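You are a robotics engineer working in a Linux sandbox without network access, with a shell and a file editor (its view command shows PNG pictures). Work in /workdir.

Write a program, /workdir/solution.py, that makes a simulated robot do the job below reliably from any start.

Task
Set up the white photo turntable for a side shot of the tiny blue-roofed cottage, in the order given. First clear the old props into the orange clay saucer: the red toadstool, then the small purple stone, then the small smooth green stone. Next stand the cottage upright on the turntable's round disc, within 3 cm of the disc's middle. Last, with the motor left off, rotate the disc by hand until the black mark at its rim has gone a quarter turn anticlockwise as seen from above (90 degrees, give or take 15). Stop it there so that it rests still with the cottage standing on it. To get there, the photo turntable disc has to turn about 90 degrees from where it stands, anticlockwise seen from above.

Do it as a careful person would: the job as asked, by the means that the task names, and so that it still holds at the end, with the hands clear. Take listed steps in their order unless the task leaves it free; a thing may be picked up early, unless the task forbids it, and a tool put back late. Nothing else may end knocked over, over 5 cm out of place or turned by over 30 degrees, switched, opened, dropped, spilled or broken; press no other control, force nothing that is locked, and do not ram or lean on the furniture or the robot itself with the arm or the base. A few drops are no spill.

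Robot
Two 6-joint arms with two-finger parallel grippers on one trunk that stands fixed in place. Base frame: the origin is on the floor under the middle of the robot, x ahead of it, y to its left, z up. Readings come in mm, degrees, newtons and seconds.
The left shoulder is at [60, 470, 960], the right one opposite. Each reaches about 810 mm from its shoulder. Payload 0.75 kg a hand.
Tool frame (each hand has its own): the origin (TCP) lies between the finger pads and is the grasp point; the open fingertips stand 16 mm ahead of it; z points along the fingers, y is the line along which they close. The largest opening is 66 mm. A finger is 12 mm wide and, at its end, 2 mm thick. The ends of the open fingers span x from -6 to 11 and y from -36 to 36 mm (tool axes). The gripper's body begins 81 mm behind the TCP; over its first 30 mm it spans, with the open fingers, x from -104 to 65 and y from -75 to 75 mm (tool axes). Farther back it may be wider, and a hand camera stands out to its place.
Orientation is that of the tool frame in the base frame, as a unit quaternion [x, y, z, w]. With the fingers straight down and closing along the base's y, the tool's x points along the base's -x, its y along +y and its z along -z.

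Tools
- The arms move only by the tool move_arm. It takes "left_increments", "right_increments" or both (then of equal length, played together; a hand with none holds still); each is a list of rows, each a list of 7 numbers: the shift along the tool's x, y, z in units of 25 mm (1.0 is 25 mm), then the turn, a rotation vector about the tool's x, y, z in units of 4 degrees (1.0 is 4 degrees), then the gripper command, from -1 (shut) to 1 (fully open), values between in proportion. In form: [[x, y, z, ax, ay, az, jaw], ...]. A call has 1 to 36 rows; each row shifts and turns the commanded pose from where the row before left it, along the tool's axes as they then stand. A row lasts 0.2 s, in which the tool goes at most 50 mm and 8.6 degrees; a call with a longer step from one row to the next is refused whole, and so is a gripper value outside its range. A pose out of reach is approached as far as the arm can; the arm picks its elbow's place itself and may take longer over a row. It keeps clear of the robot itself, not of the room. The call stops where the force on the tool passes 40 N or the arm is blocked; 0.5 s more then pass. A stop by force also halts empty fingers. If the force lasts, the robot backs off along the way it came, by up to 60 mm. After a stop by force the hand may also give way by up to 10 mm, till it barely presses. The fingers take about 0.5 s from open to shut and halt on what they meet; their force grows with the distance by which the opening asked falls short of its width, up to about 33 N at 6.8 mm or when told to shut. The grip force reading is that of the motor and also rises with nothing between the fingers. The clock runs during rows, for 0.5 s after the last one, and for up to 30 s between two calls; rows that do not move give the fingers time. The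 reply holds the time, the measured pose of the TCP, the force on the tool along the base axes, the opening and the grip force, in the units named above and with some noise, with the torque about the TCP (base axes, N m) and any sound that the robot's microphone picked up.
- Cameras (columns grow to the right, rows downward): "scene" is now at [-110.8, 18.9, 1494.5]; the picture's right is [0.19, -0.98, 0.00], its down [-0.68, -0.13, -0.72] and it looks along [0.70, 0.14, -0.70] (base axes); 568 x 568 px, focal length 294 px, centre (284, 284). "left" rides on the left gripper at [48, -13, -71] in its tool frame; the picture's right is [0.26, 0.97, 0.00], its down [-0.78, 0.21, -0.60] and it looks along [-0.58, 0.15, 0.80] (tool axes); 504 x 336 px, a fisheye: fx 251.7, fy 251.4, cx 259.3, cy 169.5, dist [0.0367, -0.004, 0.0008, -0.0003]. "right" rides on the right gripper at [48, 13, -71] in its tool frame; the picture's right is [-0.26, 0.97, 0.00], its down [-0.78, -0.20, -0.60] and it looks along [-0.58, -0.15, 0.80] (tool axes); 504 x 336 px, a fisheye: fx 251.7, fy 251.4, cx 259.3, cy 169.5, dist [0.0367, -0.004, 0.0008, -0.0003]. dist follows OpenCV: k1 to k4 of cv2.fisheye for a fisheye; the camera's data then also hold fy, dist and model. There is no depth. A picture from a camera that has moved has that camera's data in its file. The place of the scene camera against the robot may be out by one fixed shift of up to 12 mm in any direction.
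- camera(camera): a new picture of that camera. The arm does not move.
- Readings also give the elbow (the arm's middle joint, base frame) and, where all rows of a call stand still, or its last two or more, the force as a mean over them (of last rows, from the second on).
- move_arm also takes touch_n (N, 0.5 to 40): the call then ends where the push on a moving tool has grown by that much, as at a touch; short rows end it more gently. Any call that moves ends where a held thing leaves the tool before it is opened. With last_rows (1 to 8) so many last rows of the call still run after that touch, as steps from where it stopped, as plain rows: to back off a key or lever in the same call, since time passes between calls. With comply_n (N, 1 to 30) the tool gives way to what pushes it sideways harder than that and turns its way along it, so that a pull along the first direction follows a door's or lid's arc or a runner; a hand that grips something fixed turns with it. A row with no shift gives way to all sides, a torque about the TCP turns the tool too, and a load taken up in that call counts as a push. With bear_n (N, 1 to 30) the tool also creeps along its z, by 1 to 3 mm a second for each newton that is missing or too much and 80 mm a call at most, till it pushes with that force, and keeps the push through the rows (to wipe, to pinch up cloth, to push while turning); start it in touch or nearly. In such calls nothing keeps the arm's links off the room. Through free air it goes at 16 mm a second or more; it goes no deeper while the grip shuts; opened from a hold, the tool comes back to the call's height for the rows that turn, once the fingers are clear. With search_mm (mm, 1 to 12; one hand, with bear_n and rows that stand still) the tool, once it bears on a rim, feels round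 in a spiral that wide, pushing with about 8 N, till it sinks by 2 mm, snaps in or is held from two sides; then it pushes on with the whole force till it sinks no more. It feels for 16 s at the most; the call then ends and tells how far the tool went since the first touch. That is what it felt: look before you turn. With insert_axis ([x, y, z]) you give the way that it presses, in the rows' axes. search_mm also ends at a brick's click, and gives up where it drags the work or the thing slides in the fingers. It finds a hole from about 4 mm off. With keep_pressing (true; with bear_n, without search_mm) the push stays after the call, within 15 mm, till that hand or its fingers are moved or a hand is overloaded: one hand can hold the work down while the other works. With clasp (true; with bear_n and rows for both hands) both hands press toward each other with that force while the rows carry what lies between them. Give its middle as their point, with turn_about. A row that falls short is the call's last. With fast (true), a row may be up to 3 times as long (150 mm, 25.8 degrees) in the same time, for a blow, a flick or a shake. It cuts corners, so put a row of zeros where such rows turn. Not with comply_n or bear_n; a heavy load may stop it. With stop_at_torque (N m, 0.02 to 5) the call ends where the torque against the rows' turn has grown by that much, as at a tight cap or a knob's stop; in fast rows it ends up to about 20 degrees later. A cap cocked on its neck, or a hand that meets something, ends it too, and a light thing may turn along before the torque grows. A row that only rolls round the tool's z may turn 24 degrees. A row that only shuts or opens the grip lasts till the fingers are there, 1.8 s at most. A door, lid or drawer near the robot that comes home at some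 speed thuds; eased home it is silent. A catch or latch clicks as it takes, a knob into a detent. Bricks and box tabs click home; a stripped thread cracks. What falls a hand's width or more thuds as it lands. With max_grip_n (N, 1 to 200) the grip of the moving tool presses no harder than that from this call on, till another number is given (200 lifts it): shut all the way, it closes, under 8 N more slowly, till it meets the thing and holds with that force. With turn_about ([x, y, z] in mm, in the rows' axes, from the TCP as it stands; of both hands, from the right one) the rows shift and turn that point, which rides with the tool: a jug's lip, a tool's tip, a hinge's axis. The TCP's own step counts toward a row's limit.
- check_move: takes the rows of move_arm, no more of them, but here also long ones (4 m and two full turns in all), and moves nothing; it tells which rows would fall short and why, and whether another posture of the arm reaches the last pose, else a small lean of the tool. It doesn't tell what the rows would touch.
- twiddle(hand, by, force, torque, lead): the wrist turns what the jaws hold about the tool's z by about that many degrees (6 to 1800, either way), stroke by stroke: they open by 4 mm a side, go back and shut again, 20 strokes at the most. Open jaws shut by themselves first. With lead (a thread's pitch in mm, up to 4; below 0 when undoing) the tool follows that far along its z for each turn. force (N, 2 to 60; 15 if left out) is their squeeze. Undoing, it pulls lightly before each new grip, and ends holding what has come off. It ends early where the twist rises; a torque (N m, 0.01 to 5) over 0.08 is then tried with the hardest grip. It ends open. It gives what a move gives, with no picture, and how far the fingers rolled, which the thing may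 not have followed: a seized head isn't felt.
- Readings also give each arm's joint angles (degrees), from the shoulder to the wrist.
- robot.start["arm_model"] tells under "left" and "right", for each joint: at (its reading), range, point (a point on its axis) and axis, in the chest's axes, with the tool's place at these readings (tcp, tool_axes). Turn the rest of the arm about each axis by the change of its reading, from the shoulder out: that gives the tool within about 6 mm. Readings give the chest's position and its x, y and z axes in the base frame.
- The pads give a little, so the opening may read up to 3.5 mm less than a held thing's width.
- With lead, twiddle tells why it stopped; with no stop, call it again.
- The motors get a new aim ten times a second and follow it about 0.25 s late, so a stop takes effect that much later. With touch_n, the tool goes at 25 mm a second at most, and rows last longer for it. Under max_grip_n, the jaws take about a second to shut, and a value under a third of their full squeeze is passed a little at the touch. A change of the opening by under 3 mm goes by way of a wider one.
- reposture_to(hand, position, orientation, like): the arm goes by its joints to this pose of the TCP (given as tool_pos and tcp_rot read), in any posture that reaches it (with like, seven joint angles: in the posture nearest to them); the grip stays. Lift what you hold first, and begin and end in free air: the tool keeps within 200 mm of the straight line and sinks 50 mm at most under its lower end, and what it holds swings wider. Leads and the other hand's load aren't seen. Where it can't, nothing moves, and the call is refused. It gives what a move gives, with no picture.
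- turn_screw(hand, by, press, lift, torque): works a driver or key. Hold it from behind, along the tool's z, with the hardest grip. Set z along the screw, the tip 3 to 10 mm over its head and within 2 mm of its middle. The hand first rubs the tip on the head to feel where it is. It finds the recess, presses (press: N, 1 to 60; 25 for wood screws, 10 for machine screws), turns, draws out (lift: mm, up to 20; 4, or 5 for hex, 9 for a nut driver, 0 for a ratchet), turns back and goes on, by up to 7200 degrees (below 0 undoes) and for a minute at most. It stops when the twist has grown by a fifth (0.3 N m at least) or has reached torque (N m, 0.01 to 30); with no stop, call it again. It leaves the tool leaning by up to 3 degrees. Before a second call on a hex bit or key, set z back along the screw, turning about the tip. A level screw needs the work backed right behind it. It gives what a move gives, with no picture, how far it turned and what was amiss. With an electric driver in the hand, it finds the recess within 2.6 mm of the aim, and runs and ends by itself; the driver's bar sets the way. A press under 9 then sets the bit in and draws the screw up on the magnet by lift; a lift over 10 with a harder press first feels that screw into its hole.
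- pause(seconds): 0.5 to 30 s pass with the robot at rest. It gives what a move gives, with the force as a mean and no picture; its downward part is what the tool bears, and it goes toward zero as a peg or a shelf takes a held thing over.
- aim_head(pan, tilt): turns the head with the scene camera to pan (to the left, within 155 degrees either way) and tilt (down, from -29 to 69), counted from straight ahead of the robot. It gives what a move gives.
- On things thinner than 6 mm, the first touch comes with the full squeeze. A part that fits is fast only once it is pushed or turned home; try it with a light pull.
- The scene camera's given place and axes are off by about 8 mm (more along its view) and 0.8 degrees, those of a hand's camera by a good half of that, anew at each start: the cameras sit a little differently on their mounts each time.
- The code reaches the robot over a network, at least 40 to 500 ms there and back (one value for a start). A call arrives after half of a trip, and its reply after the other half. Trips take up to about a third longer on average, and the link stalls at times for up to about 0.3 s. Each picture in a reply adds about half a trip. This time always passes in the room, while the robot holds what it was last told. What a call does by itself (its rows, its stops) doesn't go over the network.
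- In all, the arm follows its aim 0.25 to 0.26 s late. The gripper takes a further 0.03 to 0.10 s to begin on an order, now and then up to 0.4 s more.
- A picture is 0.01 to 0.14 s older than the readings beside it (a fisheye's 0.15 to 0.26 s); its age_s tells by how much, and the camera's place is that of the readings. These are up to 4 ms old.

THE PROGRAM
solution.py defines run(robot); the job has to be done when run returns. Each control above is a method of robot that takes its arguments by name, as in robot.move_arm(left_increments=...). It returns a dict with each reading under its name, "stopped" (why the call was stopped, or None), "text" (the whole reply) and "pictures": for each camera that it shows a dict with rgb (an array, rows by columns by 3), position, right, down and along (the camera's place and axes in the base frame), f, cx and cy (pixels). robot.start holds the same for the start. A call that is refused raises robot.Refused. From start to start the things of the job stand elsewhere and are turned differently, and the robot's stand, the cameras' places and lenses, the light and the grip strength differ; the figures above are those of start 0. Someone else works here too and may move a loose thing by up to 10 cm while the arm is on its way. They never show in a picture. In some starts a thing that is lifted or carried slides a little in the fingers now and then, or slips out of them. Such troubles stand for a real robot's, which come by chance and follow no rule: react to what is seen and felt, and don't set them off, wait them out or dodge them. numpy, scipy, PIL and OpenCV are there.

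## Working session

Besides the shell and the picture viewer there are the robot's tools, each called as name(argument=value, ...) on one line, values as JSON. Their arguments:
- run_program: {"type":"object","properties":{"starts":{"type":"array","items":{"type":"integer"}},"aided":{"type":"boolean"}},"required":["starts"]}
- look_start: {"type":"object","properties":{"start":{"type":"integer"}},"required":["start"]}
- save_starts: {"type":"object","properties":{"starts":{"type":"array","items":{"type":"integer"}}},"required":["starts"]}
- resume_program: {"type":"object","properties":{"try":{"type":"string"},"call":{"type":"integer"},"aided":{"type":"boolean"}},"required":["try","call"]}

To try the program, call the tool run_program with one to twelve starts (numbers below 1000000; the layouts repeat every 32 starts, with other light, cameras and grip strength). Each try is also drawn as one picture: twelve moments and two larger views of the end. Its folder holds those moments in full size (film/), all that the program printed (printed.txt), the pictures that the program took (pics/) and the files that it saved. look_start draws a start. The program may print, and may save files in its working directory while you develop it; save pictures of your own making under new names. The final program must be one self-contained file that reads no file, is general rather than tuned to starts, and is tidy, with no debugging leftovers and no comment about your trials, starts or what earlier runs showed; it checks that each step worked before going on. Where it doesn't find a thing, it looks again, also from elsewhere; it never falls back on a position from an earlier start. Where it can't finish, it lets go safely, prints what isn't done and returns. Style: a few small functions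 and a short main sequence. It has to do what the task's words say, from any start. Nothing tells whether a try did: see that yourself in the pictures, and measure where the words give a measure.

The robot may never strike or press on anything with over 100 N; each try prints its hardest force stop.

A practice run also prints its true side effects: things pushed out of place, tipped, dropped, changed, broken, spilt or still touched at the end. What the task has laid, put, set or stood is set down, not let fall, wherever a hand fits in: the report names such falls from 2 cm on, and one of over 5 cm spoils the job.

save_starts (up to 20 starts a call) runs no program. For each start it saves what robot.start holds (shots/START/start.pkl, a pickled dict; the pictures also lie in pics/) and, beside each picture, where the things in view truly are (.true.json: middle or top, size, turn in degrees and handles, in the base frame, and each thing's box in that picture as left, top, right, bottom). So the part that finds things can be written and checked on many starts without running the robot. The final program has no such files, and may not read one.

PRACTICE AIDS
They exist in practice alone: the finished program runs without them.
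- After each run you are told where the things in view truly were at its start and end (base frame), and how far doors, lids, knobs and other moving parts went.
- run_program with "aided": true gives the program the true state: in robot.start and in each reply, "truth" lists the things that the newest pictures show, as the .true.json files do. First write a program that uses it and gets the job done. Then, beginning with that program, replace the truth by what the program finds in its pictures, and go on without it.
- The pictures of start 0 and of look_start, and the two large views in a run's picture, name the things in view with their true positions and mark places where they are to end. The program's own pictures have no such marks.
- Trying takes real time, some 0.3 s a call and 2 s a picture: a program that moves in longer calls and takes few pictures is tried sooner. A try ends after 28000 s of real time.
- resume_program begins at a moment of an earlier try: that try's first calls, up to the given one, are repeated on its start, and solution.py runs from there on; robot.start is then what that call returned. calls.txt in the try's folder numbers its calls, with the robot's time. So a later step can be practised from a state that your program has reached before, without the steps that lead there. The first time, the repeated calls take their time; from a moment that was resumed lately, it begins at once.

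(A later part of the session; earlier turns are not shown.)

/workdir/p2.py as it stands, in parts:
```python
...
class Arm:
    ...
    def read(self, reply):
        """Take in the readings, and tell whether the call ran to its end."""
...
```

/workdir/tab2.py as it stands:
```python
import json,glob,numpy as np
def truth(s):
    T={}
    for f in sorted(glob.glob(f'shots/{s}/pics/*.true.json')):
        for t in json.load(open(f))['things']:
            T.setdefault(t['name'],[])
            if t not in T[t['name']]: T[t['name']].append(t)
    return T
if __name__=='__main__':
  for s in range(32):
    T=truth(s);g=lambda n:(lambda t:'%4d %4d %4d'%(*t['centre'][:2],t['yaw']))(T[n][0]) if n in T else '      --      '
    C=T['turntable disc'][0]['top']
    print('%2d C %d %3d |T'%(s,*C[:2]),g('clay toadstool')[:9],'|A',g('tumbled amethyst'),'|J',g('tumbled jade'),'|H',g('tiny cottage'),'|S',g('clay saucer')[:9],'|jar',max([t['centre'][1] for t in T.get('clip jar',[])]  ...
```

```bash
cd /workdir && sed -n 420,620p p2.py; cat dev.py; cat sm.sh; cat t6.py; cat t26.py; cat solution.py
```

```text
def cheapest(scene, thing, holds):
    """Of the holds (costs of grips, by arm), the best with its goal: (arm, grip, tool pose, level of the goal).
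    Where no hand can do it in one go, the goal is a spot halfway to take it on from."""
    def options(spots, onward, tilting):
        for arm, hold in holds.items():
            tilted = hold[..., None] + tilting
            costs = tilted.min(axis=1) + placing_costs(scene, arm, thing, spots) + onward
            spot, yaw, heading, lean = np.unravel_index(costs.argmin(), costs.shape)
            goal = frame(spots[spot], HEADINGS[yaw] * Z)
            yield costs.min(), arm, (heading, tilted[heading, :, lean].argmin()), goal @ thing.grips[heading, lean], goal

    best = min(options(final_spots(scene, thing), 0, thing.righting), key=lambda option: option[0])
    for spots in HALFWAY:
        if best[0] > 8:
            best = min(best, *options(*halfway_costs(scene, thing, spots), thing.keeping), key=lambda option: option[0])
    print('   plan', thing.name, round(best[0], 1), best[1].hand, HEADINGS[best[2][0]], LEANS[best[2][1]].tolist(), round(np.degrees(np.arccos(-best[3][2, 2]))), best[4][:3, 3].round(), round(best[1].solve(scene.places[thing] @ thing.grips[best[2]])[ELBOW]), round(best[1].solve(best[3])[ELBOW]))  # DEV
    if best[0] > 100:
        raise Failure(f'there is no room to handle the {thing.name}')
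    return best[1:]


def travel(scene, arm, pose, thing):
    """Take the hand to hover over a pose, by the lowest way that is clear."""
    scene.withdraw(but=arm)
    goal, obstacles = arm.over(pose), scene.obstacles(thing)
    balls = np.vstack([hand_balls(arm, WIDE), (0, 0, 8, 20, 6)]) + (0, 0, 0, 0, 15)
    lowest, ways = min(max(arm.pose[2, 3], goal[2, 3]), CEILING), []
    for z, reach in (lowest, REACH), ((lowest + CEILING) / 2, REACH), (CEILING, REACH), (CEILING, REACH - 70):
        way = [arm.solve(arm.raised(end, max(0, z - end[2, 3]), reach)) for end in (arm.pose, goal)] + [arm.solve(goal)]
        poses = np.array([arm.pose_at(joints) for joints in np.linspace([arm.joints] + way[:-1], way, 12).reshape(-1, 6)])
        ways.append((crowding(arm, poses, balls, obstacles).max() + 0.05 * len(ways), way))
    arm.parked = False
    if ways[0][0] > 0.3: print('   ways', np.round([100 * w[0] for w in ways]))  # DEV
    arm.follow(min(ways, key=lambda way: way[0])[1])


# ---------------------------------------------------------------- moving things

def in_place(scene, thing):
    if thing in PROPS:
        return apart(scene.places[thing], scene.places[SAUCER]) < 38
    return thing is COTTAGE and apart(scene.places[thing], scene.table) < 18


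def approach(scene, thing):
    """Hover over the thing, planning anew till the hand's camera finds it where the plan has it."""
    for tolerance in 12, 12, 20, 45, 90:
        place = scene.places[thing]
        obstacles = scene.obstacles(thing, place[2, 3])
        arm, grip, *_ = cheapest(scene, thing, {arm: grip_costs(arm, thing, place, WIDE, obstacles) + thing.awkward for arm in scene.arms})
        arm.opening = WIDE
        travel(scene, arm, place @ thing.grips[grip], thing)
        if thing not in scene.look(arm.view(), expected=thing) and not thing.tilt:  # a fallen cottage may hide its roof
            raise Failure(f'the {thing.name} is not where it was')
        seen = scene.places[thing]
        turn = wrap(bearing(seen[:, 0]) - bearing(place[:, 0]), 180)
        if apart(seen, place) < 12 and abs(turn) < tolerance:
            return arm, grip, frame(seen[:3, 3], (bearing(place[:, 0]) + np.clip(turn, -12, 12)) * Z)
    raise Failure(f'the hand does not get over the {thing.name}')


def pick(scene, thing):
    arm, grip, place = approach(scene, thing)
    arm.taken_from = place @ thing.grips[grip]
    arm.lower(arm.taken_from)
    arm.grip(0)
    if not arm.holding:
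        arm.grip(WIDE)
        raise Failure(f'the fingers missed the {thing.name}')
    arm.lift()
    return arm, grip


def set_down(arm, pose):
    arm.lower(frame(-2 * Z) @ pose)
    arm.grip(arm.width + 11)
    arm.lift()
    arm.grip(WIDE)


def put(scene, thing, arm, grip):
    hold = np.full(thing.grips.shape[:2], np.inf)
    hold[grip] = 0
    for _ in range(3):
        saucer, (*_, pose, goal) = scene.places[SAUCER], cheapest(scene, thing, {arm: hold})
        travel(scene, arm, pose, thing)
        if goal[2, 3] != SAUCER_FLOOR:
            break
        if not scene.look(scene.head_view(), SAUCER):
            scene.look(arm.view(), SAUCER)
        if apart(saucer, scene.places[SAUCER]) < 8:
            pose[:3, 3] += (scene.places[SAUCER] - saucer)[:3, 3]
            break
    if not arm.holding:
        raise Failure(f'the {thing.name} slipped out')
    set_down(arm, pose)
    scene.places[thing], scene.fresh = goal, set()
    scene.look(arm.view(), expected=thing)


def let_go(scene):
    """Put back what a hand still holds, and take the hands away."""
    for arm in scene.arms:
        if arm.holding:
            travel(scene, arm, arm.taken_from, None)
            set_down(arm, arm.taken_from)
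    scene.withdraw()
    scene.fresh = set()


def bring(scene, thing):
    """Move a thing till it is seen in its place, starting over after a mishap."""
    for _ in range(10):
        scene.search(SAUCER, thing)
        if in_place(scene, thing):
            return
        try:
            put(scene, thing, *pick(scene, thing))
        except Failure as mishap:
            print('Trying again:', mishap)
            let_go(scene)
        if thing not in PROPS:
            thing = scene.examine_cottage()
    raise Failure(f'the {thing.name} could not be put in its place')


# ---------------------------------------------------------------- turning the disc

def disc_arm(scene):
    return min(scene.arms, key=lambda arm: apart(frame(arm.shoulder), scene.table))


def read_mark(scene, expected=180):
    """Look for the black mark at this bearing first, then all round the rim."""
    arm = disc_arm(scene)
    scene.withdraw()
    arm.grip(OPEN)
    for angle in expected + np.array([0, -50, 50, -110, 110, 180]):
        target = carry(scene.table, DISC * Z + 80 * toward(angle))
        mark = find_mark(arm.gaze(target, 100, 0, 0, 1150), scene.table)
        if mark is not None:
            return mark
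    raise Failure('the black mark is nowhere to be seen')


def drag_disc(scene, angle, press):
    """Press the shut fingertips on the disc near its rim and draw them round its middle."""
    arm, middle = disc_arm(scene), carry(scene.table, DISC * Z)
    heading = bearing(middle - arm.shoulder)
    arc = middle - 100 * toward(heading + np.linspace(-angle, angle, int(abs(angle) / 6) + 2) / 2)
    lean = np.interp(np.linalg.norm(arc[0] - arm.shoulder), (480, 580), (10, 30))
    poses = [hand_pose(point, heading, lean) @ frame((-6, 0, -16)) for point in arc]
    arm.opening = 0
    travel(scene, arm, poses[0], None)
    arm.lower(poses[0])
    lag = arm.lag(arm.joints) - arm.offset
    arm.play([arm.solve_with(frame(-press * Z) @ pose, arm.joints[SHOULDER]) + lag for pose in poses], pace=8)
    arm.lift()
    scene.fresh = set()


def turn_disc(scene, first_mark):
    """A quarter turn, counted from between where the mark stood at first and where picking things up has left it."""
    mark, press = read_mark(scene, first_mark), 10
    goal = first_mark + 90 + np.clip(wrap(mark - first_mark) / 2, -6, 6)
    for _ in range(8):
        missing = wrap(goal - mark)
        print('   mark', mark, missing)  # DEV
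        if abs(missing) < 6:
            return
        angle = np.clip(missing + 3 * np.sign(missing), -100, 100)
        drag_disc(scene, angle, press)
        before, mark = mark, read_mark(scene, mark + angle)
        if wrap(mark - before) / angle < 0.6:
            press += 3
    raise Failure('the disc does not come to a quarter turn')


def check_all(scene):
    scene.search(*THINGS)
    for thing in PROPS + (COTTAGE,):
        if not in_place(scene, thing):
            raise Failure(f'the {thing.name} has left its place')


def run(robot):
    scene = Scene(robot)
    try:
        survey(scene)
        first_mark = read_mark(scene)
        for thing in PROPS + (COTTAGE,):
            bring(scene, thing)
        turn_disc(scene, first_mark)
        check_all(scene)
    except (Failure, robot.Refused) as failure:
        print('Not done:', failure)
    with suppress(Failure, robot.Refused):
        let_go(scene)
import sys; sys.path.insert(0,'/workdir')
import p2,p1,pickle,numpy as np,traceback
from p2 import *
np.set_printoptions(precision=1,suppress=True,linewidth=200)
N={TOADSTOOL:'clay toadstool',PURPLE:'tumbled amethyst',GREEN:'tumbled jade',COTTAGE:'tiny cottage',SAUCER:'clay saucer'}
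class Spy:
    def __init__(s,r): s.r=r;s.start=r.start;s.Refused=r.Refused;s.T={};s.t=0;s.f=open('dev.txt','w');s.shown={};s.note(r.start)
    def log(s,*a): print('%5.0f'%s.t,*a,file=s.f,flush=True)
    def note(s,rep):
        s.t=rep.get('time',s.t)
        if 'left_ft_force' in rep: s.last=rep
        for t in rep.get('truth',[]): s.T[t['name']]=t
        if rep.get('stopped'): s.log('STOPPED',rep['stopped'])
        for l in rep['text'].split('\n'):
            if any(w in l.lower() for w in('sound','thud','click','short')): s.log('TEXT',l[:200])
    def changes(s):
        for n,t in s.T.items():
            if n in N.values() or n=='photo turntable disc':
                k=(t['centre'],t.get('yaw',t.get('now')),t.get('tilt'))
                if s.shown.get(n)!=k: s.shown[n]=k;s.log('      TRUE',n,*k)
    def __getattr__(s,n):
        def f(**k):
            rep=getattr(s.r,n)(**k);s.note(rep)
            if n=='camera': s.pic=rep['pictures'][k['camera']];s.changes()
            return rep
        return f
def run(robot,main=None):
    R=Spy(robot);V=[]
    def pr(*a):
        R.log(*a)
        if not str(a[0]).startswith('   '): print(*a)
    p2.print=pr
    def after(cls,name,fn):
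        old=getattr(cls,name)
        def new(self,*a,**k):
            r=old(self,*a,**k);fn(self,r,*a,**k);return r
        setattr(cls,name,new)
    def vi(v,r,pic): v.n=len(V);V.append((v,pic,dict(R.T)))
    after(View,'__init__',vi)
    after(Arm,'lower',lambda a,r,p,*x,**k:R.log('   lower',a.hand,'err',(a.pose-p)[:3,3],turn_of(np.linalg.solve(p,a.pose)),'lag',a.aim-a.reading,'F',R.last[a.hand+'_ft_force']))
    after(Arm,'grip',lambda a,r,o:o!=OPEN and R.log('   grip',round(o),a.width,R.last[a.hand+'_finger_force'],a.pose[:3,3]))
    after(Arm,'lift',lambda a,r,*x:R.log('   lift',a.width,a.pose[:3,3]))
    tf=open('trace.txt','w');oldread=Arm.read
    def rd(a,rep):
        try: return oldread(a,rep)
        finally:
            if hasattr(a,'aim'):
                raw=np.array(rep[a.hand+'_joint angles'])[[0,1,3,4,5,6]]
                print('%5.1f'%rep['time'],a.hand[0],'aim',a.aim,'lag',a.aim-a.reading,'raw',raw[[1,2]],'p',a.pose[:3,3],'F',np.round(rep[a.hand+'_ft_force']).astype(int),'w',a.width,file=tf,flush=True)
    Arm.read=rd
    def lk(s,r,v,*a,**k):
        if r or not a: R.log('   look',v.n,*['%s%s%d'%(t.name[:3],s.places[t][:3,3].round(),bearing(s.places[t][:,0])) for t in r])
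        R.scene=s
    after(Scene,'look',lk)
    try: (main or p2.run)(R)
    except Exception: R.log(traceback.format_exc());raise
    finally:
        sc=getattr(R,'__dict__').get('scene')
        pickle.dump(dict(views=[(pic,v.pose,T) for v,pic,T in V],table=sc and sc.table,furniture=sc and sc.furniture,start=robot.start,arms=sc and [(a.offset,a.mount) for a in sc.arms]),open('log.pkl','wb'))
#!/bin/bash
# compact summary of dev logs
for r in "$@"; do echo "== $r"; grep -E "plan|lower|grip 0|STOP|TEXT|Trying|Not done|mark|Error|ways" $r/dev.txt | sed -E 's/  +/ /g; s/err (\[[^]]*\]).*F /\1 F/; s/\(the readings.*//; s/; the commanded.*//' | awk '{k=$2" "$3; if(!(k==p && $2=="plan" && $1==t)) print; p=k; t=$1}' | cut -c1-130; done
from p2 import *
import pickle,types,time,sys
from tab2 import truth
N={TOADSTOOL:'clay toadstool',PURPLE:'tumbled amethyst',GREEN:'tumbled jade',COTTAGE:'tiny cottage',SAUCER:'clay saucer'}
def mk(s):
    st=pickle.load(open(f'shots/{s}/start.pkl','rb'));T=truth(s);sc=Scene(types.SimpleNamespace(start=st))
    C=np.array(T['turntable disc'][0]['top'])*[1,1,0];sc.table=frame(C)
    for t,n in N.items(): e=T[n][0];sc.places[t]=frame((*e['centre'][:2],e['foot_top_z'][0]),0*Z if t.round else e['yaw']*Z)
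    import p2
    jy=max([j['centre'][1] for j in T.get('clip jar',[])] or [C[1]-580])
    p2.find_jars=lambda v,t:[(C[0]-60,jy-d,BENCH)+rings(*grid((18,36,55),range(0,181,10))) for d in(0,160)]
    p2.find_plants=lambda v,t,l:np.vstack([C+(215,y,BENCH)+rings(*grid((10,28),range(0,60,10)),*grid((15,30,45),range(55,140,15))) for y in(-320,-440,-560)]+[C+(60,-470,BENCH)+rings(*grid((15,32),(10,25)))])
    map_furniture(sc,None);return sc
if __name__=='__main__':
  for s in range(int(sys.argv[1]),32,2):
    sc=mk(s);t0=time.time();out='%2d'%s
    import p2;p2.print=lambda *a:L.append(a);L=[]
    for t in PROPS+(COTTAGE,):
        out+='|'
        for k in range(3):
            if in_place(sc,t): break
            ob=sc.obstacles(t,sc.places[t][2,3])
            try: arm,g,_,goal=cheapest(sc,t,{a:grip_costs(a,t,sc.places[t],WIDE,ob)+t.awkward for a in sc.arms})
            except Failure: out+='FAIL';break
            sc.places[t]=goal;a=L[-1];out+='%4.1f%s %3d %2d%s%2d e%2d/%2d '%(a[2],a[3][0],a[4]%180,a[5][0],'/+-'[np.sign(a[5][1])],a[6],a[8],a[9])
    print(out,' t%.0f'%(time.time()-t0),flush=True)
import glob,re,sys
for p in sorted(sum([glob.glob(f'runs/{r}*/dev.txt') for r in sys.argv[1:]],[])):
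    out='';held=False;name=''
    for l in open(p):
        m=re.search(r'plan (\w+).* (left|right) (\d+) \[(-?\d+), (-?\d+)\]',l)
        if m: name=m[1][:3]
        m=re.search(r'lower \w+ err \[([^\]]*)\]',l)
        if m:
            z=float(m[1].split()[2])
            if held: out+='>%.0f'%z;held=False
        m=re.search(r'grip 0 (\S+) (\S+)',l)
        if m: held=True;out+='  %s(w%.0f) %.0f'%(name,float(m[1]),z)
        if 'Trying' in l: out+=' T';held=False
        if 'STOPPED' in l: out+=' SLIP' if 'left the tool' in l else ' S'
        if 'Not done' in l: out+=' NOTDONE'
    s=p.split('/')[1];print(s,'L%02d'%(int(s.split('start')[1])%32),out)
import sys; sys.path.insert(0,'/workdir')
import dev
from p2 import *
def main(robot):
    rng=np.random.default_rng(int(abs(robot.start['left_tool_pos'][0])*10))
    scene=Scene(robot);survey(scene)
    for thing in (TOADSTOOL,COTTAGE,PURPLE):
        arm,grip=pick(scene,thing)
        spot=carry(scene.table,(rng.uniform(-60,0),rng.uniform(-290,-250),BENCH))
        h=bearing(spot-arm.shoulder);z=rng.uniform(60,150)
        pose=arm.raised(hand_pose(spot+z*Z,h,LEANS[grip[1]][0]+(rng.uniform(-45,-30) if thing is COTTAGE else 0)),0)
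        travel(scene,arm,frame((0,0,-60))@pose,thing);robot.log('DROP',thing.name,arm.pose[:3,3])
        arm.grip(WIDE);scene.withdraw();scene.head_view()
    for v in scene.views(): scene.look(v)
def run(robot): dev.run(robot,main)
```

View /workdir/v/b.png

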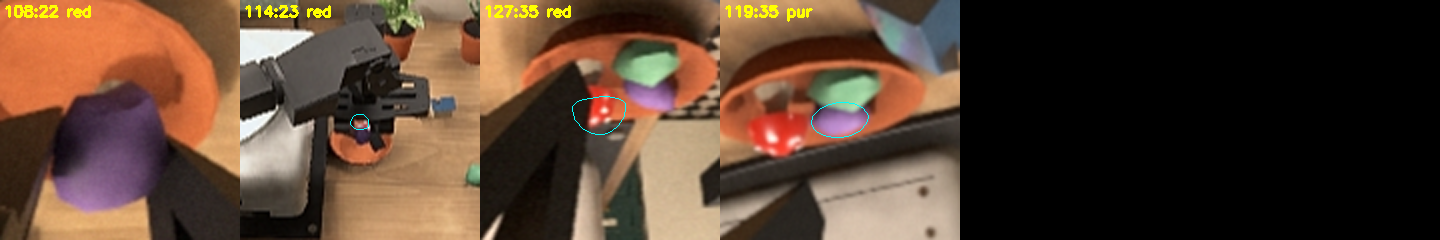

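```bash
cd /workdir && cp dev.py solution.py && (python t6.py 0 > /tmp/a0.txt 2>&1 & python t6.py 1 > /tmp/a1.txt 2>&1; wait; cat /tmp/a0.txt /tmp/a1.txt | sort -n | cut -c1-200)
```

```text
 0| 1.2l 135 20/20 e65/47 | 0.8l   0 10/10 e67/48 | 0.9r   0 10/10 e79/65 | 4.3l   0 40/35 e32/82   t4
 1| 0.7l 150 10/10 e59/53 | 1.0l 165  0/ 0 e64/55 | 3.0r 135 30/20 e37/61 | 3.2l  90 35/30 e41/85   t4
 2| 3.0l 120 40/40 e75/38 | 2.4l   0 30/30 e57/41 | 1.6r 165 25/20 e62/90 | 6.6r   0 20/20 e62/51  1.4l   0 20/20 e41/57   t12
 3| 3.7r  60 50/50 e41/107 | 6.6l   0 25/30 e87/30 | 0.5r 165  0/ 0 e106/87 | 5.6r  90 40/50 e60/35   t4
 4| 2.2l   0 35/35 e70/45 | 1.5l   0 20/25 e80/46 | 4.8r 105 35/25 e59/34 | 4.5l   0 10+18 e34/61   t2
 5| 0.7l 135 10/10 e79/46 | 0.9l   0  0/ 0 e79/46 | 0.6r   0 -10/ 0 e71/61 | 5.8r   0  0/ 0 e64/77  1.3l   0 25/25 e46/87   t17
 6| 1.1l 165 20/20 e58/48 | 0.7l   0 10/10 e82/49 | 2.2r   0 20/25 e60/48 | 3.0l  90 35/30 e46/79   t3
 7| 0.5l 135 10/10 e68/76 | 0.4l   0  0/ 0 e80/77 | 1.5r 165 10/10 e46/48 | 2.5l   0 25/25 e33/97   t4
 8| 1.1l 165 20/20 e50/60 | 2.0l 150 25/20 e46/71 | 4.2l   0 40/20 e30/54 | 3.4l  90 35/30 e37/79   t3
 9| 1.2l 150 20/20 e55/48 | 1.3l  15 10/10 e44/50 | 1.5r 165 10/20 e96/83 | 4.6l  90 40/35 e30/82   t3
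10| 2.8l   0 40/40 e99/41 | 2.4l   0 20/25 e94/35 | 0.5r   0 10/10 e72/104 | 1.3l   0 20/20 e51/82   t3
11| 1.0l 165 20/20 e64/49 | 1.7l 165 10/10 e47/51 | 2.1r  15 20/20 e53/52 | 5.4l   0 50/45 e30/91   t3
12| 1.7l 135 30/30 e90/45 | 1.2l   0 20/20 e88/46 | 2.5r  15 30/20 e38/78 |14.9l  90 30+29 e34/96   t23
13| 4.5r  60 55/55 e38/109 | 4.9r 135 45/25 e36/77 | 0.5r 165  0/ 0 e77/87 | 3.7r   0 45/50 e82/41   t3
14| 1.6l 150 25/25 e92/39 | 1.5l  15 20/20 e74/50 | 3.5r   0 45/20 e86/43 | 9.6l  75 25/25 e27/87   t19
15| 0.5l 165 10/10 e80/54 | 0.6l   0 10/10 e60/67 | 2.6l 165 30/20 e43/53 | 5.6l   0 40+38 e31/80   t3
16| 5.0l 120 55/55 e89/36 | 8.1l   0 30/40 e66/40  0.9r   0 10/10 e85/56 | 0.6r   0 10/10 e61/71 | 8.0r   0 20/20 e51/89  2.9l   0 40/35 e37/76   t34
17| 0.5l 165 10/10 e76/58 | 0.8l   0  0/ 0 e78/60 | 3.2r  15 10/25 e51/39 | 4.4l  90 45/40 e35/102   t4
18| 4.1l 135 20/20 e76/35 | 7.0l  15 10/10 e72/51  2.0r   0 20/25 e79/37 | 1.6r   0 25/20 e92/55 | 5.9r   0 10/10 e44/68  0.7l   0 10/10 e49/72   t30
19| 1.7l 165 30/30 e53/54 | 1.1l   0 20/20 e66/61 | 4.1r  30 40/25 e57/43 | 6.5l   0 55/50 e26/71   t2
20| 2.9l   0 40/40 e74/39 | 2.1l   0 25/30 e80/44 | 2.9r 105 25/20 e47/66 |10.2r   0 50/50 e38/48  1.8l   0 30/30 e49/62   t12
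21| 3.5l   0 45/45 e97/36 | 2.9l   0 25/30 e79/35 | 1.0r   0 10/20 e110/97 | 4.4l   0 35+33 e39/86   t3
22| 1.8l 135 30/30 e94/43 | 1.4l   0 20/20 e86/44 | 2.5r 135 30/20 e68/93 | 4.1l  90 45/40 e41/96   t3
23| 1.9l   0 30/30 e84/41 | 7.7l 165 20/10 e50/20 | 2.2r  15 10/20 e56/35 |12.6r   0 50/45 e29/53  3.1l   0 45/40 e41/69   t10
24| 2.4l 165 35/35 e71/45 | 4.2l  15 10/10 e57/39 | 1.0r   0  0/10 e52/49 | 7.8l   0 50-47 e28/71   t3
25| 2.7l 165 35/35 e94/35 | 2.3l   0 20/25 e60/38 | 0.6r   0 10/10 e68/97 | 0.9l   0  0/ 0 e42/61   t3
26| 0.9l 135 20/20 e93/53 | 0.9l   0 10/10 e56/55 | 1.1r   0 10/20 e68/84 | 5.1l  90 35/30 e31/90   t4
27| 5.9l 120 55/55 e79/32 | 7.8l   0 30/40 e63/34 |11.5r  30 35/25 e40/79 | 1.8l   0 25/25 e40/70   t13
28| 1.8l 150 30/30 e47/62 | 1.1l 165 10/10 e47/57 | 2.7r 150 30/20 e38/55 | 3.9l  90 40/35 e37/78   t3
29| 3.6l   0 45/45 e94/39 | 5.8l   0 10/10 e72/36 | 1.2r   0 20/10 e58/73 | 8.4r   0 25/25 e48/91  2.9l   0 40/35 e37/76   t18
30| 3.4l   0 40/40 e99/33 | 3.0l   0 25/30 e83/38 | 0.7r   0 10/10 e60/106 | 3.2l  90 35/30 e40/90   t3
31| 4.6l 150 50/50 e39/39 |14.8l 150 40/35 e49/48  7.8r  15 55/35 e23/52 | 1.3r  15 20/20 e75/76 |14.7r   0 25/25 e43/75  7.4l   0 55/50 e26/63   t19
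```

```bash
cd /workdir && cat > build.py <<'E'
a=open('p1.py').read();b=open('p2.py').read().split('\n',1)[1]
s=''.join(l for l in (a+b).splitlines(True) if '# DEV' not in l)
open('solution.py','w').write(s);compile(s,'s','exec');print(len(s.splitlines()),'lines')
E
cp dev.py solution.py; python -m pyflakes p1.py 2>&1 | head
```

```text
python3.13: No module named pyflakes
```

run_program(starts=[195,204,223,193,215,219], aided=true)

```text
start 195: the program ran to its end; ended at 396 s after 253 calls; force stops 1, the hardest at 40 N; side effects: none; picture: runs/016_start195/film.png
truly, at the start (base frame, mm): clay toadstool middle [466.0, 89.0, 1002.0], turned 65.0 degrees; clay saucer middle [357.0, -157.0, 889.0], turned 160.0 degrees; tumbled amethyst middle [392.0, 175.0, 997.0], turned -10.0 degrees; tumbled jade middle [316.0, -254.0, 889.0], turned 104.0 degrees; tiny cottage middle [456.0, -143.0, 898.0], turned 33.0 degrees; turntable disc top [440.0, 120.0, 988.0], turned -90.0 degrees; photo turntable disc middle [440.0, 120.0, 982.0], turned to 0.0 degrees (shut 0.0, open 360.0); twine reel crank middle [390.0, 580.0, 1045.0], turned to -0.0 degrees (shut 0.0, open 360.0); clip jar clip middle [324.0, -399.0, 1047.0], turned to 0.0 degrees (shut 0.0, open 150.0); clip jar lid middle [379.0, -399.0, 1052.0], turned to -0.0 degrees (shut 0.0, open 220.0); clip jar middle [380.0, -399.0, 962.0], turned -90.0 degrees; photo turntable switch middle [277.0, 220.0, 932.0], turned to 0.0 degrees (shut 0.0, open 90.0); fern leaf middle [320.0, 700.0, 881.0], turned -180.0 degrees; moss cushion middle [510.0, -350.0, 893.0]; clip jar clip middle [324.0, -559.0, 1047.0], turned to 0.0 degrees (shut 0.0, open 150.0); clip jar lid middle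 [379.0, -559.0, 1052.0], turned to -0.0 degrees (shut 0.0, open 220.0)
truly, at the end (base frame, mm): clay toadstool middle [370.0, -155.0, 898.0], turned 8.0 degrees; clay saucer middle [349.0, -158.0, 889.0], turned 159.0 degrees; tumbled amethyst middle [342.0, -139.0, 893.0], turned -85.0 degrees; tumbled jade middle [336.0, -168.0, 893.0], turned 54.0 degrees; tiny cottage middle [442.0, 117.0, 1006.0], turned 60.0 degrees; turntable disc top [440.0, 120.0, 988.0], turned 3.0 degrees; photo turntable disc middle [440.0, 120.0, 982.0], turned to 93.0 degrees (shut 0.0, open 360.0); clip jar clip middle [324.0, -559.0, 1047.0], turned to 0.0 degrees (shut 0.0, open 150.0); twine reel crank middle [390.0, 580.0, 1045.0], turned to -0.0 degrees (shut 0.0, open 360.0); clip jar lid middle [379.0, -559.0, 1052.0], turned to -0.0 degrees (shut 0.0, open 220.0); small spray bottle trigger middle [489.0, -619.0, 1060.0], turned to -0.0 degrees (shut 0.0, open 20.0); clip jar clip middle [324.0, -399.0, 1047.0], turned to 0.0 degrees (shut 0.0, open 150.0); clip jar lid middle [379.0, -399.0, 1052.0], turned to -0.0 degrees (shut 0.0, open 220.0); clip jar middle [380.0, -559.0, 962.0], turned -90.0 degrees; flower press crank middle [411.0, 900.0, 1108.0], turned to 0.0 degrees (shut 0.0, open 720.0); clip jar middle [380.0, -399.0, 962.0], turned -90.0 degrees
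truly, parts that move: photo turntable disc turns from 0 (shut) to 360 (open) degrees: 0 at the start, -0.6 to 93 on the way, 93 at the end; twine reel crank turns from 0 (shut) to 360 (open) degrees: -0 at the start, -0 to -0 on the way, -0 at the end; clip jar clip turns from 0 (shut) to 150 (open) degrees: 0 at the start, 0 to 0 on the way, 0 at the end; clip jar lid turns from 0 (shut) to 220 (open) degrees: -0 at the start, -0 to -0 on the way, -0 at the end; photo turntable switch turns from 0 (shut) to 90 (open) degrees: 0 at the start, 0 to 0 on the way, 0 at the end; clip jar clip turns from 0 (shut) to 150 (open) degrees: 0 at the start, 0 to 0 on the way, 0 at the end; clip jar lid turns from 0 (shut) to 220 (open) degrees: -0 at the start, -0 to -0 on the way, -0 at the end; flower press crank turns from 0 (shut) to 720 (open) degrees: 0 at the start, 0 to 0 on the way, 0 at the end

start 204: the program ran to its end; ended at 365 s after 232 calls; force stops 0; side effects: none; picture: runs/016_start204/film.png
truly, at the start (base frame, mm): clay toadstool middle [465.0, 258.0, 1002.0], turned 138.0 degrees; clay saucer middle [400.0, -56.0, 889.0], turned -24.0 degrees; tumbled amethyst middle [472.0, 335.0, 997.0], turned 167.0 degrees; tumbled jade middle [421.0, 73.0, 889.0], turned 17.0 degrees; tiny cottage middle [585.0, 84.0, 898.0], turned -114.0 degrees; turntable disc top [440.0, 320.0, 988.0], turned -90.0 degrees; photo turntable disc middle [440.0, 320.0, 982.0], turned to 0.0 degrees (shut 0.0, open 360.0); clip jar clip middle [324.0, -415.0, 1047.0], turned to 0.0 degrees (shut 0.0, open 150.0); clip jar lid middle [379.0, -415.0, 1052.0], turned to -0.0 degrees (shut 0.0, open 220.0); small spray bottle trigger middle [489.0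, -475.0, 1060.0], turned to -0.0 degrees (shut 0.0, open 20.0); clip jar middle [380.0, -415.0, 962.0], turned -90.0 degrees; clip jar clip middle [324.0, -255.0, 1047.0], turned to 0.0 degrees (shut 0.0, open 150.0); clip jar lid middle [379.0, -255.0, 1052.0], turned to -0.0 degrees (shut 0.0, open 220.0); photo turntable switch middle [277.0, 420.0, 932.0], turned to 0.0 degrees (shut 0.0, open 90.0); small spray bottle middle [520.0, -475.0, 992.0], turned 0.0 degrees; clip jar middle [380.0, -255.0, 962.0], turned -90.0 degrees
truly, at the end (base frame, mm): clay toadstool middle [412.0, -65.0, 898.0], turned 135.0 degrees; clay saucer middle [398.0, -54.0, 889.0], turned -20.0 degrees; tumbled amethyst middle [388.0, -36.0, 893.0], turned 120.0 degrees; tumbled jade middle [381.0, -67.0, 898.0], turned 39.0 degrees; tiny cottage middle [440.0, 318.0, 1006.0], turned -15.0 degrees; turntable disc top [440.0, 320.0, 988.0], turned 1.0 degrees; photo turntable disc middle [440.0, 320.0, 982.0], turned to 91.0 degrees (shut 0.0, open 360.0); clip jar clip middle [324.0, -415.0, 1047.0], turned to 0.0 degrees (shut 0.0, open 150.0); clip jar lid middle [379.0, -415.0, 1052.0], turned to -0.0 degrees (shut 0.0, open 220.0); small spray bottle trigger middle [489.0, -475.0, 1060.0], turned to -0.0 degrees (shut 0.0, open 20.0); twine reel crank middle [390.0, 780.0, 1045.0], turned to -0.0 degrees (shut 0.0, open 360.0); clip jar middle [380.0, -415.0, 962.0], turned -90.0 degrees; photo turntable switch middle [277.0, 420.0, 932.0], turned to 0.0 degrees (shut 0.0, open 90.0); small spray bottle middle [520.0, -475.0, 992.0], turned 0.0 degrees; clip jar clip middle [324.0, -255.0, 1047.0], turned to 0.0 degrees (shut 0.0, open 150.0); clip jar lid middle [379.0, -255.0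, 1052.0], turned to -0.0 degrees (shut 0.0, open 220.0)
truly, parts that move: photo turntable disc turns from 0 (shut) to 360 (open) degrees: 0 at the start, -0.6 to 91.7 on the way, 91 at the end; clip jar clip turns from 0 (shut) to 150 (open) degrees: 0 at the start, 0 to 0 on the way, 0 at the end; clip jar lid turns from 0 (shut) to 220 (open) degrees: -0 at the start, -0 to -0 on the way, -0 at the end; small spray bottle trigger turns from 0 (shut) to 20 (open) degrees: -0 at the start, -0 to -0 on the way, -0 at the end; clip jar clip turns from 0 (shut) to 150 (open) degrees: 0 at the start, 0 to 0 on the way, 0 at the end; clip jar lid turns from 0 (shut) to 220 (open) degrees: -0 at the start, -0 to -0 on the way, -0 at the end; photo turntable switch turns from 0 (shut) to 90 (open) degrees: 0 at the start, 0 to 0 on the way, 0 at the end; twine reel crank turns from 0 (shut) to 360 (open) degrees: -0 at the start, -0 to -0 on the way, -0 at the end

start 223: the program ran to its end; ended at 1454 s after 790 calls; force stops 4, the hardest at 40 N; side effects: none; picture: runs/016_start223/film.png
truly, at the start (base frame, mm): clay toadstool middle [670.0, 135.0, 1002.0], turned -1.0 degrees; clay saucer middle [450.0, -90.0, 889.0], turned 84.0 degrees; tumbled amethyst middle [627.0, 191.0, 997.0], turned -152.0 degrees; tumbled jade middle [484.0, -251.0, 889.0], turned -62.0 degrees; tiny cottage middle [632.0, -213.0, 898.0], turned -175.0 degrees; turntable disc top [590.0, 170.0, 988.0], turned -90.0 degrees; photo turntable disc middle [590.0, 170.0, 982.0], turned to -0.0 degrees (shut 0.0, open 360.0); twine reel crank middle [540.0, 630.0, 1045.0], turned to -0.0 degrees (shut 0.0, open 360.0); fern leaf middle [470.0, 750.0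, 881.0], turned -180.0 degrees; clip jar clip middle [474.0, -410.0, 1047.0], turned to 0.0 degrees (shut 0.0, open 150.0); clip jar lid middle [530.0, -410.0, 1052.0], turned to -0.0 degrees (shut 0.0, open 220.0); clip jar middle [530.0, -410.0, 962.0], turned -90.0 degrees
truly, at the end (base frame, mm): clay toadstool middle [456.0, -102.0, 898.0], turned 0.0 degrees; clay saucer middle [442.0, -94.0, 889.0], turned 81.0 degrees; tumbled amethyst middle [437.0, -75.0, 893.0], turned 112.0 degrees; tumbled jade middle [427.0, -101.0, 893.0], turned -135.0 degrees; tiny cottage middle [589.0, 170.0, 1006.0], turned 149.0 degrees; turntable disc top [590.0, 170.0, 988.0], turned 6.0 degrees; photo turntable disc middle [590.0, 170.0, 982.0], turned to 96.2 degrees (shut 0.0, open 360.0); clip jar clip middle [474.0, -570.0, 1047.0], turned to 0.0 degrees (shut 0.0, open 150.0); clip jar lid middle [530.0, -570.0, 1052.0], turned to -0.0 degrees (shut 0.0, open 220.0); twine reel crank middle [540.0, 630.0, 1045.0], turned to -0.0 degrees (shut 0.0, open 360.0); clip jar clip middle [474.0, -410.0, 1047.0], turned to 0.0 degrees (shut 0.0, open 150.0); clip jar lid middle [530.0, -410.0, 1052.0], turned to -0.0 degrees (shut 0.0, open 220.0); clip jar middle [530.0, -570.0, 962.0], turned -90.0 degrees; small spray bottle trigger middle [639.0, -630.0, 1060.0], turned to -0.0 degrees (shut 0.0, open 20.0); clip jar middle [530.0, -410.0, 962.0], turned -90.0 degrees; fern leaf middle [470.0, 750.0, 881.0], turned -180.0 degrees
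truly, parts that move: photo turntable disc turns from 0 (shut) to 360 (open) degrees: -0 at the start, -0 to 96.5 on the way, 96.2 at the end; twine reel crank turns from 0 (shut) to 360 (open) degrees: -0 at the start, -0 to -0 on the way, -0 at the end; clip jar clip turns from 0 (shut) to 150 (open) degrees: 0 at the start, 0 to 0 on the way, 0 at the end; clip jar lid turns from 0 (shut) to 220 (open) degrees: -0 at the start, -0 to -0 on the way, -0 at the end; clip jar lid turns from 0 (shut) to 220 (open) degrees: -0 at the start, -0 to -0 on the way, -0 at the end; clip jar lid turns from 0 (shut) to 220 (open) degrees: -0 at the start, -0 to -0 on the way, -0 at the end; small spray bottle trigger turns from 0 (shut) to 20 (open) degrees: -0 at the start, -0 to -0 on the way, -0 at the end; photo turntable switch turns from 0 (shut) to 90 (open) degrees: 0 at the start, 0 to 0 on the way, 0 at the end
Trying again: the fingers missed the cottage
Trying again: something slipped out of the left hand
Trying again: the left arm is held up

start 193: the program ran to its end; ended at 784 s after 467 calls; force stops 0; side effects: none; picture: runs/016_start193/film.png
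truly, at the start (base frame, mm): clay toadstool middle [511.0, 256.0, 1002.0], turned 110.0 degrees; clay saucer middle [370.0, 34.0, 889.0], turned -11.0 degrees; tumbled amethyst middle [436.0, 224.0, 997.0], turned 53.0 degrees; tumbled jade middle [464.0, 35.0, 889.0], turned 128.0 degrees; tiny cottage middle [511.0, -27.0, 898.0], turned -139.0 degrees; turntable disc top [490.0, 270.0, 988.0], turned -90.0 degrees; photo turntable disc middle [490.0, 270.0, 982.0], turned to 0.0 degrees (shut 0.0, open 360.0); clip jar clip middle [374.0, -400.0, 1047.0], turned to 0.0 degrees (shut 0.0, open 150.0); clip jar lid middle [429.0, -400.0, 1052.0], turned to -0.0 degrees (shut 0.0, open 220.0); small spray bottle trigger middle [539.0, -460.0, 1060.0], turned to -0.0 degrees (shut 0.0, open 20.0); clip jar middle [430.0, -400.0, 962.0], turned -90.0 degrees; clip jar clip middle [374.0, -240.0, 1047.0], turned to 0.0 degrees (shut 0.0, open 150.0); clip jar lid middle [429.0, -240.0, 1052.0], turned to -0.0 degrees (shut 0.0, open 220.0); photo turntable switch middle [327.0, 370.0, 932.0], turned to 0.0 degrees (shut 0.0, open 90.0); small spray bottle middle [570.0, -460.0, 992.0], turned 0.0 degrees; clip jar middle [430.0, -240.0, 962.0], turned -90.0 degrees
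truly, at the end (base frame, mm): clay toadstool middle [377.0, 26.0, 898.0], turned 97.0 degrees; clay saucer middle [361.0, 38.0, 889.0], turned -7.0 degrees; tumbled amethyst middle [354.0, 57.0, 893.0], turned -54.0 degrees; tumbled jade middle [349.0, 31.0, 893.0], turned 53.0 degrees; tiny cottage middle [490.0, 269.0, 1006.0], turned 61.0 degrees; turntable disc top [490.0, 270.0, 988.0], turned 1.0 degrees; photo turntable disc middle [490.0, 270.0, 982.0], turned to 90.7 degrees (shut 0.0, open 360.0); clip jar clip middle [374.0, -400.0, 1047.0], turned to 0.0 degrees (shut 0.0, open 150.0); twine reel crank middle [440.0, 730.0, 1045.0], turned to -0.0 degrees (shut 0.0, open 360.0); clip jar lid middle [429.0, -400.0, 1052.0], turned to -0.0 degrees (shut 0.0, open 220.0); small spray bottle trigger middle [539.0, -460.0, 1060.0], turned to -0.0 degrees (shut 0.0, open 20.0); clip jar middle [430.0, -400.0, 962.0], turned -90.0 degrees; photo turntable switch middle [327.0, 370.0, 932.0], turned to 0.0 degrees (shut 0.0, open 90.0); clip jar lid middle [429.0, -240.0, 1052.0], turned to -0.0 degrees (shut 0.0, open 220.0); small spray bottle middle [570.0, -460.0, 992.0], turned 0.0 degrees
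truly, parts that move: photo turntable disc turns from 0 (shut) to 360 (open) degrees: 0 at the start, -0.6 to 91.2 on the way, 90.7 at the end; clip jar clip turns from 0 (shut) to 150 (open) degrees: 0 at the start, 0 to 0 on the way, 0 at the end; clip jar lid turns from 0 (shut) to 220 (open) degrees: -0 at the start, -0 to -0 on the way, -0 at the end; small spray bottle trigger turns from 0 (shut) to 20 (open) degrees: -0 at the start, -0 to -0 on the way, -0 at the end; clip jar clip turns from 0 (shut) to 150 (open) degrees: 0 at the start, 0 to 0 on the way, 0 at the end; clip jar lid turns from 0 (shut) to 220 (open) degrees: -0 at the start, -0 to -0 on the way, -0 at the end; photo turntable switch turns from 0 (shut) to 90 (open) degrees: 0 at the start, 0 to 0 on the way, 0 at the end; twine reel crank turns from 0 (shut) to 360 (open) degrees: -0 at the start, -0 to -0 on the way, -0 at the end
Trying again: the fingers missed the red toadstool

start 215: the program ran to its end; ended at 844 s after 549 calls; force stops 0; side effects: none; picture: runs/016_start215/film.png
truly, at the start (base frame, mm): clay toadstool middle [512.0, 301.0, 1002.0], turned -84.0 degrees; clay saucer middle [492.0, 10.0, 889.0], turned 42.0 degrees; tumbled amethyst middle [567.0, 286.0, 997.0], turned 42.0 degrees; tumbled jade middle [495.0, -150.0, 889.0], turned -113.0 degrees; tiny cottage middle [683.0, -83.0, 898.0], turned 22.0 degrees; turntable disc top [590.0, 270.0, 988.0], turned -90.0 degrees; photo turntable disc middle [590.0, 270.0, 982.0], turned to 0.0 degrees (shut 0.0, open 360.0); clip jar clip middle [474.0, -454.0, 1047.0], turned to 0.0 degrees (shut 0.0, open 150.0); clip jar lid middle [529.0, -454.0, 1052.0], turned to -0.0 degrees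 (shut 0.0, open 220.0); clip jar lid middle [529.0, -294.0, 1052.0], turned to -0.0 degrees (shut 0.0, open 220.0); clip jar middle [530.0, -454.0, 962.0], turned -90.0 degrees; photo turntable switch middle [427.0, 370.0, 932.0], turned to 0.0 degrees (shut 0.0, open 90.0); small spray bottle trigger middle [639.0, -514.0, 1060.0], turned to -0.0 degrees (shut 0.0, open 20.0); clip jar middle [530.0, -294.0, 962.0], turned -90.0 degrees; small spray bottle middle [670.0, -514.0, 992.0], turned 0.0 degrees
truly, at the end (base frame, mm): clay toadstool middle [497.0, -4.0, 898.0], turned -144.0 degrees; clay saucer middle [488.0, 15.0, 889.0], turned 44.0 degrees; tumbled amethyst middle [485.0, 30.0, 893.0], turned -42.0 degrees; tumbled jade middle [466.0, 7.0, 898.0], turned -133.0 degrees; tiny cottage middle [732.0, -21.0, 898.0], turned 21.0 degrees; turntable disc top [590.0, 270.0, 988.0], turned -92.0 degrees; photo turntable disc middle [590.0, 270.0, 982.0], turned to -1.9 degrees (shut 0.0, open 360.0); clip jar clip middle [474.0, -454.0, 1047.0], turned to 0.0 degrees (shut 0.0, open 150.0); clip jar lid middle [529.0, -454.0, 1052.0], turned to -0.0 degrees (shut 0.0, open 220.0); twine reel crank middle [540.0, 730.0, 1045.0], turned to -0.0 degrees (shut 0.0, open 360.0); small spray bottle trigger middle [639.0, -514.0, 1060.0], turned to -0.0 degrees (shut 0.0, open 20.0); clip jar clip middle [474.0, -294.0, 1047.0], turned to 0.0 degrees (shut 0.0, open 150.0); photo turntable switch middle [427.0, 370.0, 932.0], turned to 0.0 degrees (shut 0.0, open 90.0); clip jar middle [530.0, -454.0, 962.0], turned -90.0 degrees; clip jar lid middle [529.0, -294.0, 1052.0], turned to -0.0 degrees (shut 0.0, open 220.0)
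truly, parts that move: photo turntable disc turns from 0 (shut) to 360 (open) degrees: 0 at the start, -1.9 to 0.1 on the way, -1.9 at the end; clip jar clip turns from 0 (shut) to 150 (open) degrees: 0 at the start, 0 to 0 on the way, 0 at the end; clip jar lid turns from 0 (shut) to 220 (open) degrees: -0 at the start, -0 to -0 on the way, -0 at the end; clip jar lid turns from 0 (shut) to 220 (open) degrees: -0 at the start, -0 to -0 on the way, -0 at the end; photo turntable switch turns from 0 (shut) to 90 (open) degrees: 0 at the start, 0 to 0 on the way, 0 at the end; small spray bottle trigger turns from 0 (shut) to 20 (open) degrees: -0 at the start, -0 to -0 on the way, -0 at the end; twine reel crank turns from 0 (shut) to 360 (open) degrees: -0 at the start, -0 to -0 on the way, -0 at the end; tampers drawer slides from 0 (shut) to 270 (open) mm: 0 at the start, 0 to 0 on the way, 0 at the end
Trying again: there is no room to handle the cottage
Trying again: there is no room to handle the cottage
Trying again: there is no room to handle the cottage
Trying again: there is no room to handle the cottage
Trying again: there is no room to handle the cottage
Trying again: there is no room to handle the cottage
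Trying again: there is no room to handle the cottage
Trying again: there is no room to handle the cottage
Trying again: there is no room to handle the cottage
Trying again: there is no room to handle the cottage
Not done: the cottage could not be put in its place

start 219: the program ran to its end; ended at 343 s after 206 calls; force stops 0; side effects: cottage tipped; cottage was dropped, not set down; tiny cottage was let fall 6 cm into its place; picture: runs/016_start219/film.png
truly, at the start (base frame, mm): clay toadstool middle [581.0, 338.0, 1002.0], turned -13.0 degrees; clay saucer middle [478.0, -120.0, 889.0], turned -18.0 degrees; tumbled amethyst middle [573.0, 274.0, 997.0], turned 11.0 degrees; tumbled jade middle [568.0, -46.0, 889.0], turned -17.0 degrees; tiny cottage middle [472.0, 18.0, 898.0], turned -4.0 degrees; turntable disc top [540.0, 270.0, 988.0], turned -90.0 degrees; photo turntable disc middle [540.0, 270.0, 982.0], turned to 0.0 degrees (shut 0.0, open 360.0); clip jar clip middle [448.0, -430.0, 1047.0], turned to 0.0 degrees (shut 0.0, open 150.0); clip jar lid middle [503.0, -430.0, 1052.0], turned to -0.0 degrees (shut 0.0, open 220.0); twine reel crank middle [490.0, 730.0, 1045.0], turned to -0.0 degrees (shut 0.0, open 360.0); clip jar middle [504.0, -430.0, 962.0], turned -90.0 degrees; clip jar lid middle [503.0, -270.0, 1052.0], turned to -0.0 degrees (shut 0.0, open 220.0); small spray bottle trigger middle [613.0, -490.0, 1060.0], turned to -0.0 degrees (shut 0.0, open 20.0); clip jar middle [504.0, -270.0, 962.0], turned -90.0 degrees; fern leaf middle [420.0, 850.0, 881.0], turned -180.0 degrees; small spray bottle middle [644.0, -490.0, 992.0], turned 0.0 degrees
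truly, at the end (base frame, mm): clay toadstool middle [485.0, -126.0, 898.0], turned -5.0 degrees; clay saucer middle [478.0, -120.0, 889.0], turned -18.0 degrees; tumbled amethyst middle [471.0, -102.0, 893.0], turned -50.0 degrees; tumbled jade middle [459.0, -125.0, 894.0], turned 94.0 degrees; tiny cottage middle [408.0, -35.0, 892.0], turned -59.0 degrees; turntable disc top [540.0, 270.0, 988.0], turned -89.0 degrees; photo turntable disc middle [540.0, 270.0, 982.0], turned to 1.0 degrees (shut 0.0, open 360.0); clip jar clip middle [448.0, -430.0, 1047.0], turned to 0.0 degrees (shut 0.0, open 150.0); twine reel crank middle [490.0, 730.0, 1045.0], turned to -0.0 degrees (shut 0.0, open 360.0); clip jar lid middle [503.0, -430.0, 1052.0], turned to -0.0 degrees (shut 0.0, open 220.0); small spray bottle trigger middle [613.0, -490.0, 1060.0], turned to -0.0 degrees (shut 0.0, open 20.0); photo turntable switch middle [377.0, 370.0, 932.0], turned to 0.0 degrees (shut 0.0, open 90.0); clip jar middle [504.0, -430.0, 962.0], turned -90.0 degrees; clip jar clip middle [448.0, -270.0, 1047.0], turned to 0.0 degrees (shut 0.0, open 150.0); clip jar lid middle [503.0, -270.0, 1052.0], turned to -0.0 degrees (shut 0.0, open 220.0)
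truly, parts that move: photo turntable disc turns from 0 (shut) to 360 (open) degrees: 0 at the start, -0.1 to 1 on the way, 1 at the end; clip jar clip turns from 0 (shut) to 150 (open) degrees: 0 at the start, 0 to 0 on the way, 0 at the end; clip jar lid turns from 0 (shut) to 220 (open) degrees: -0 at the start, -0 to -0 on the way, -0 at the end; twine reel crank turns from 0 (shut) to 360 (open) degrees: -0 at the start, -0 to -0 on the way, -0 at the end; clip jar lid turns from 0 (shut) to 220 (open) degrees: -0 at the start, -0 to -0 on the way, -0 at the end; small spray bottle trigger turns from 0 (shut) to 20 (open) degrees: -0 at the start, -0 to -0 on the way, -0 at the end; photo turntable switch turns from 0 (shut) to 90 (open) degrees: 0 at the start, 0 to 0 on the way, 0 at the end; tampers drawer slides from 0 (shut) to 270 (open) mm: 0 at the start, 0 to 0 on the way, 0 at the end
Trying again: something slipped out of the right hand
Trying again: something slipped out of the left hand
Not done: the cottage is nowhere to be seen
```

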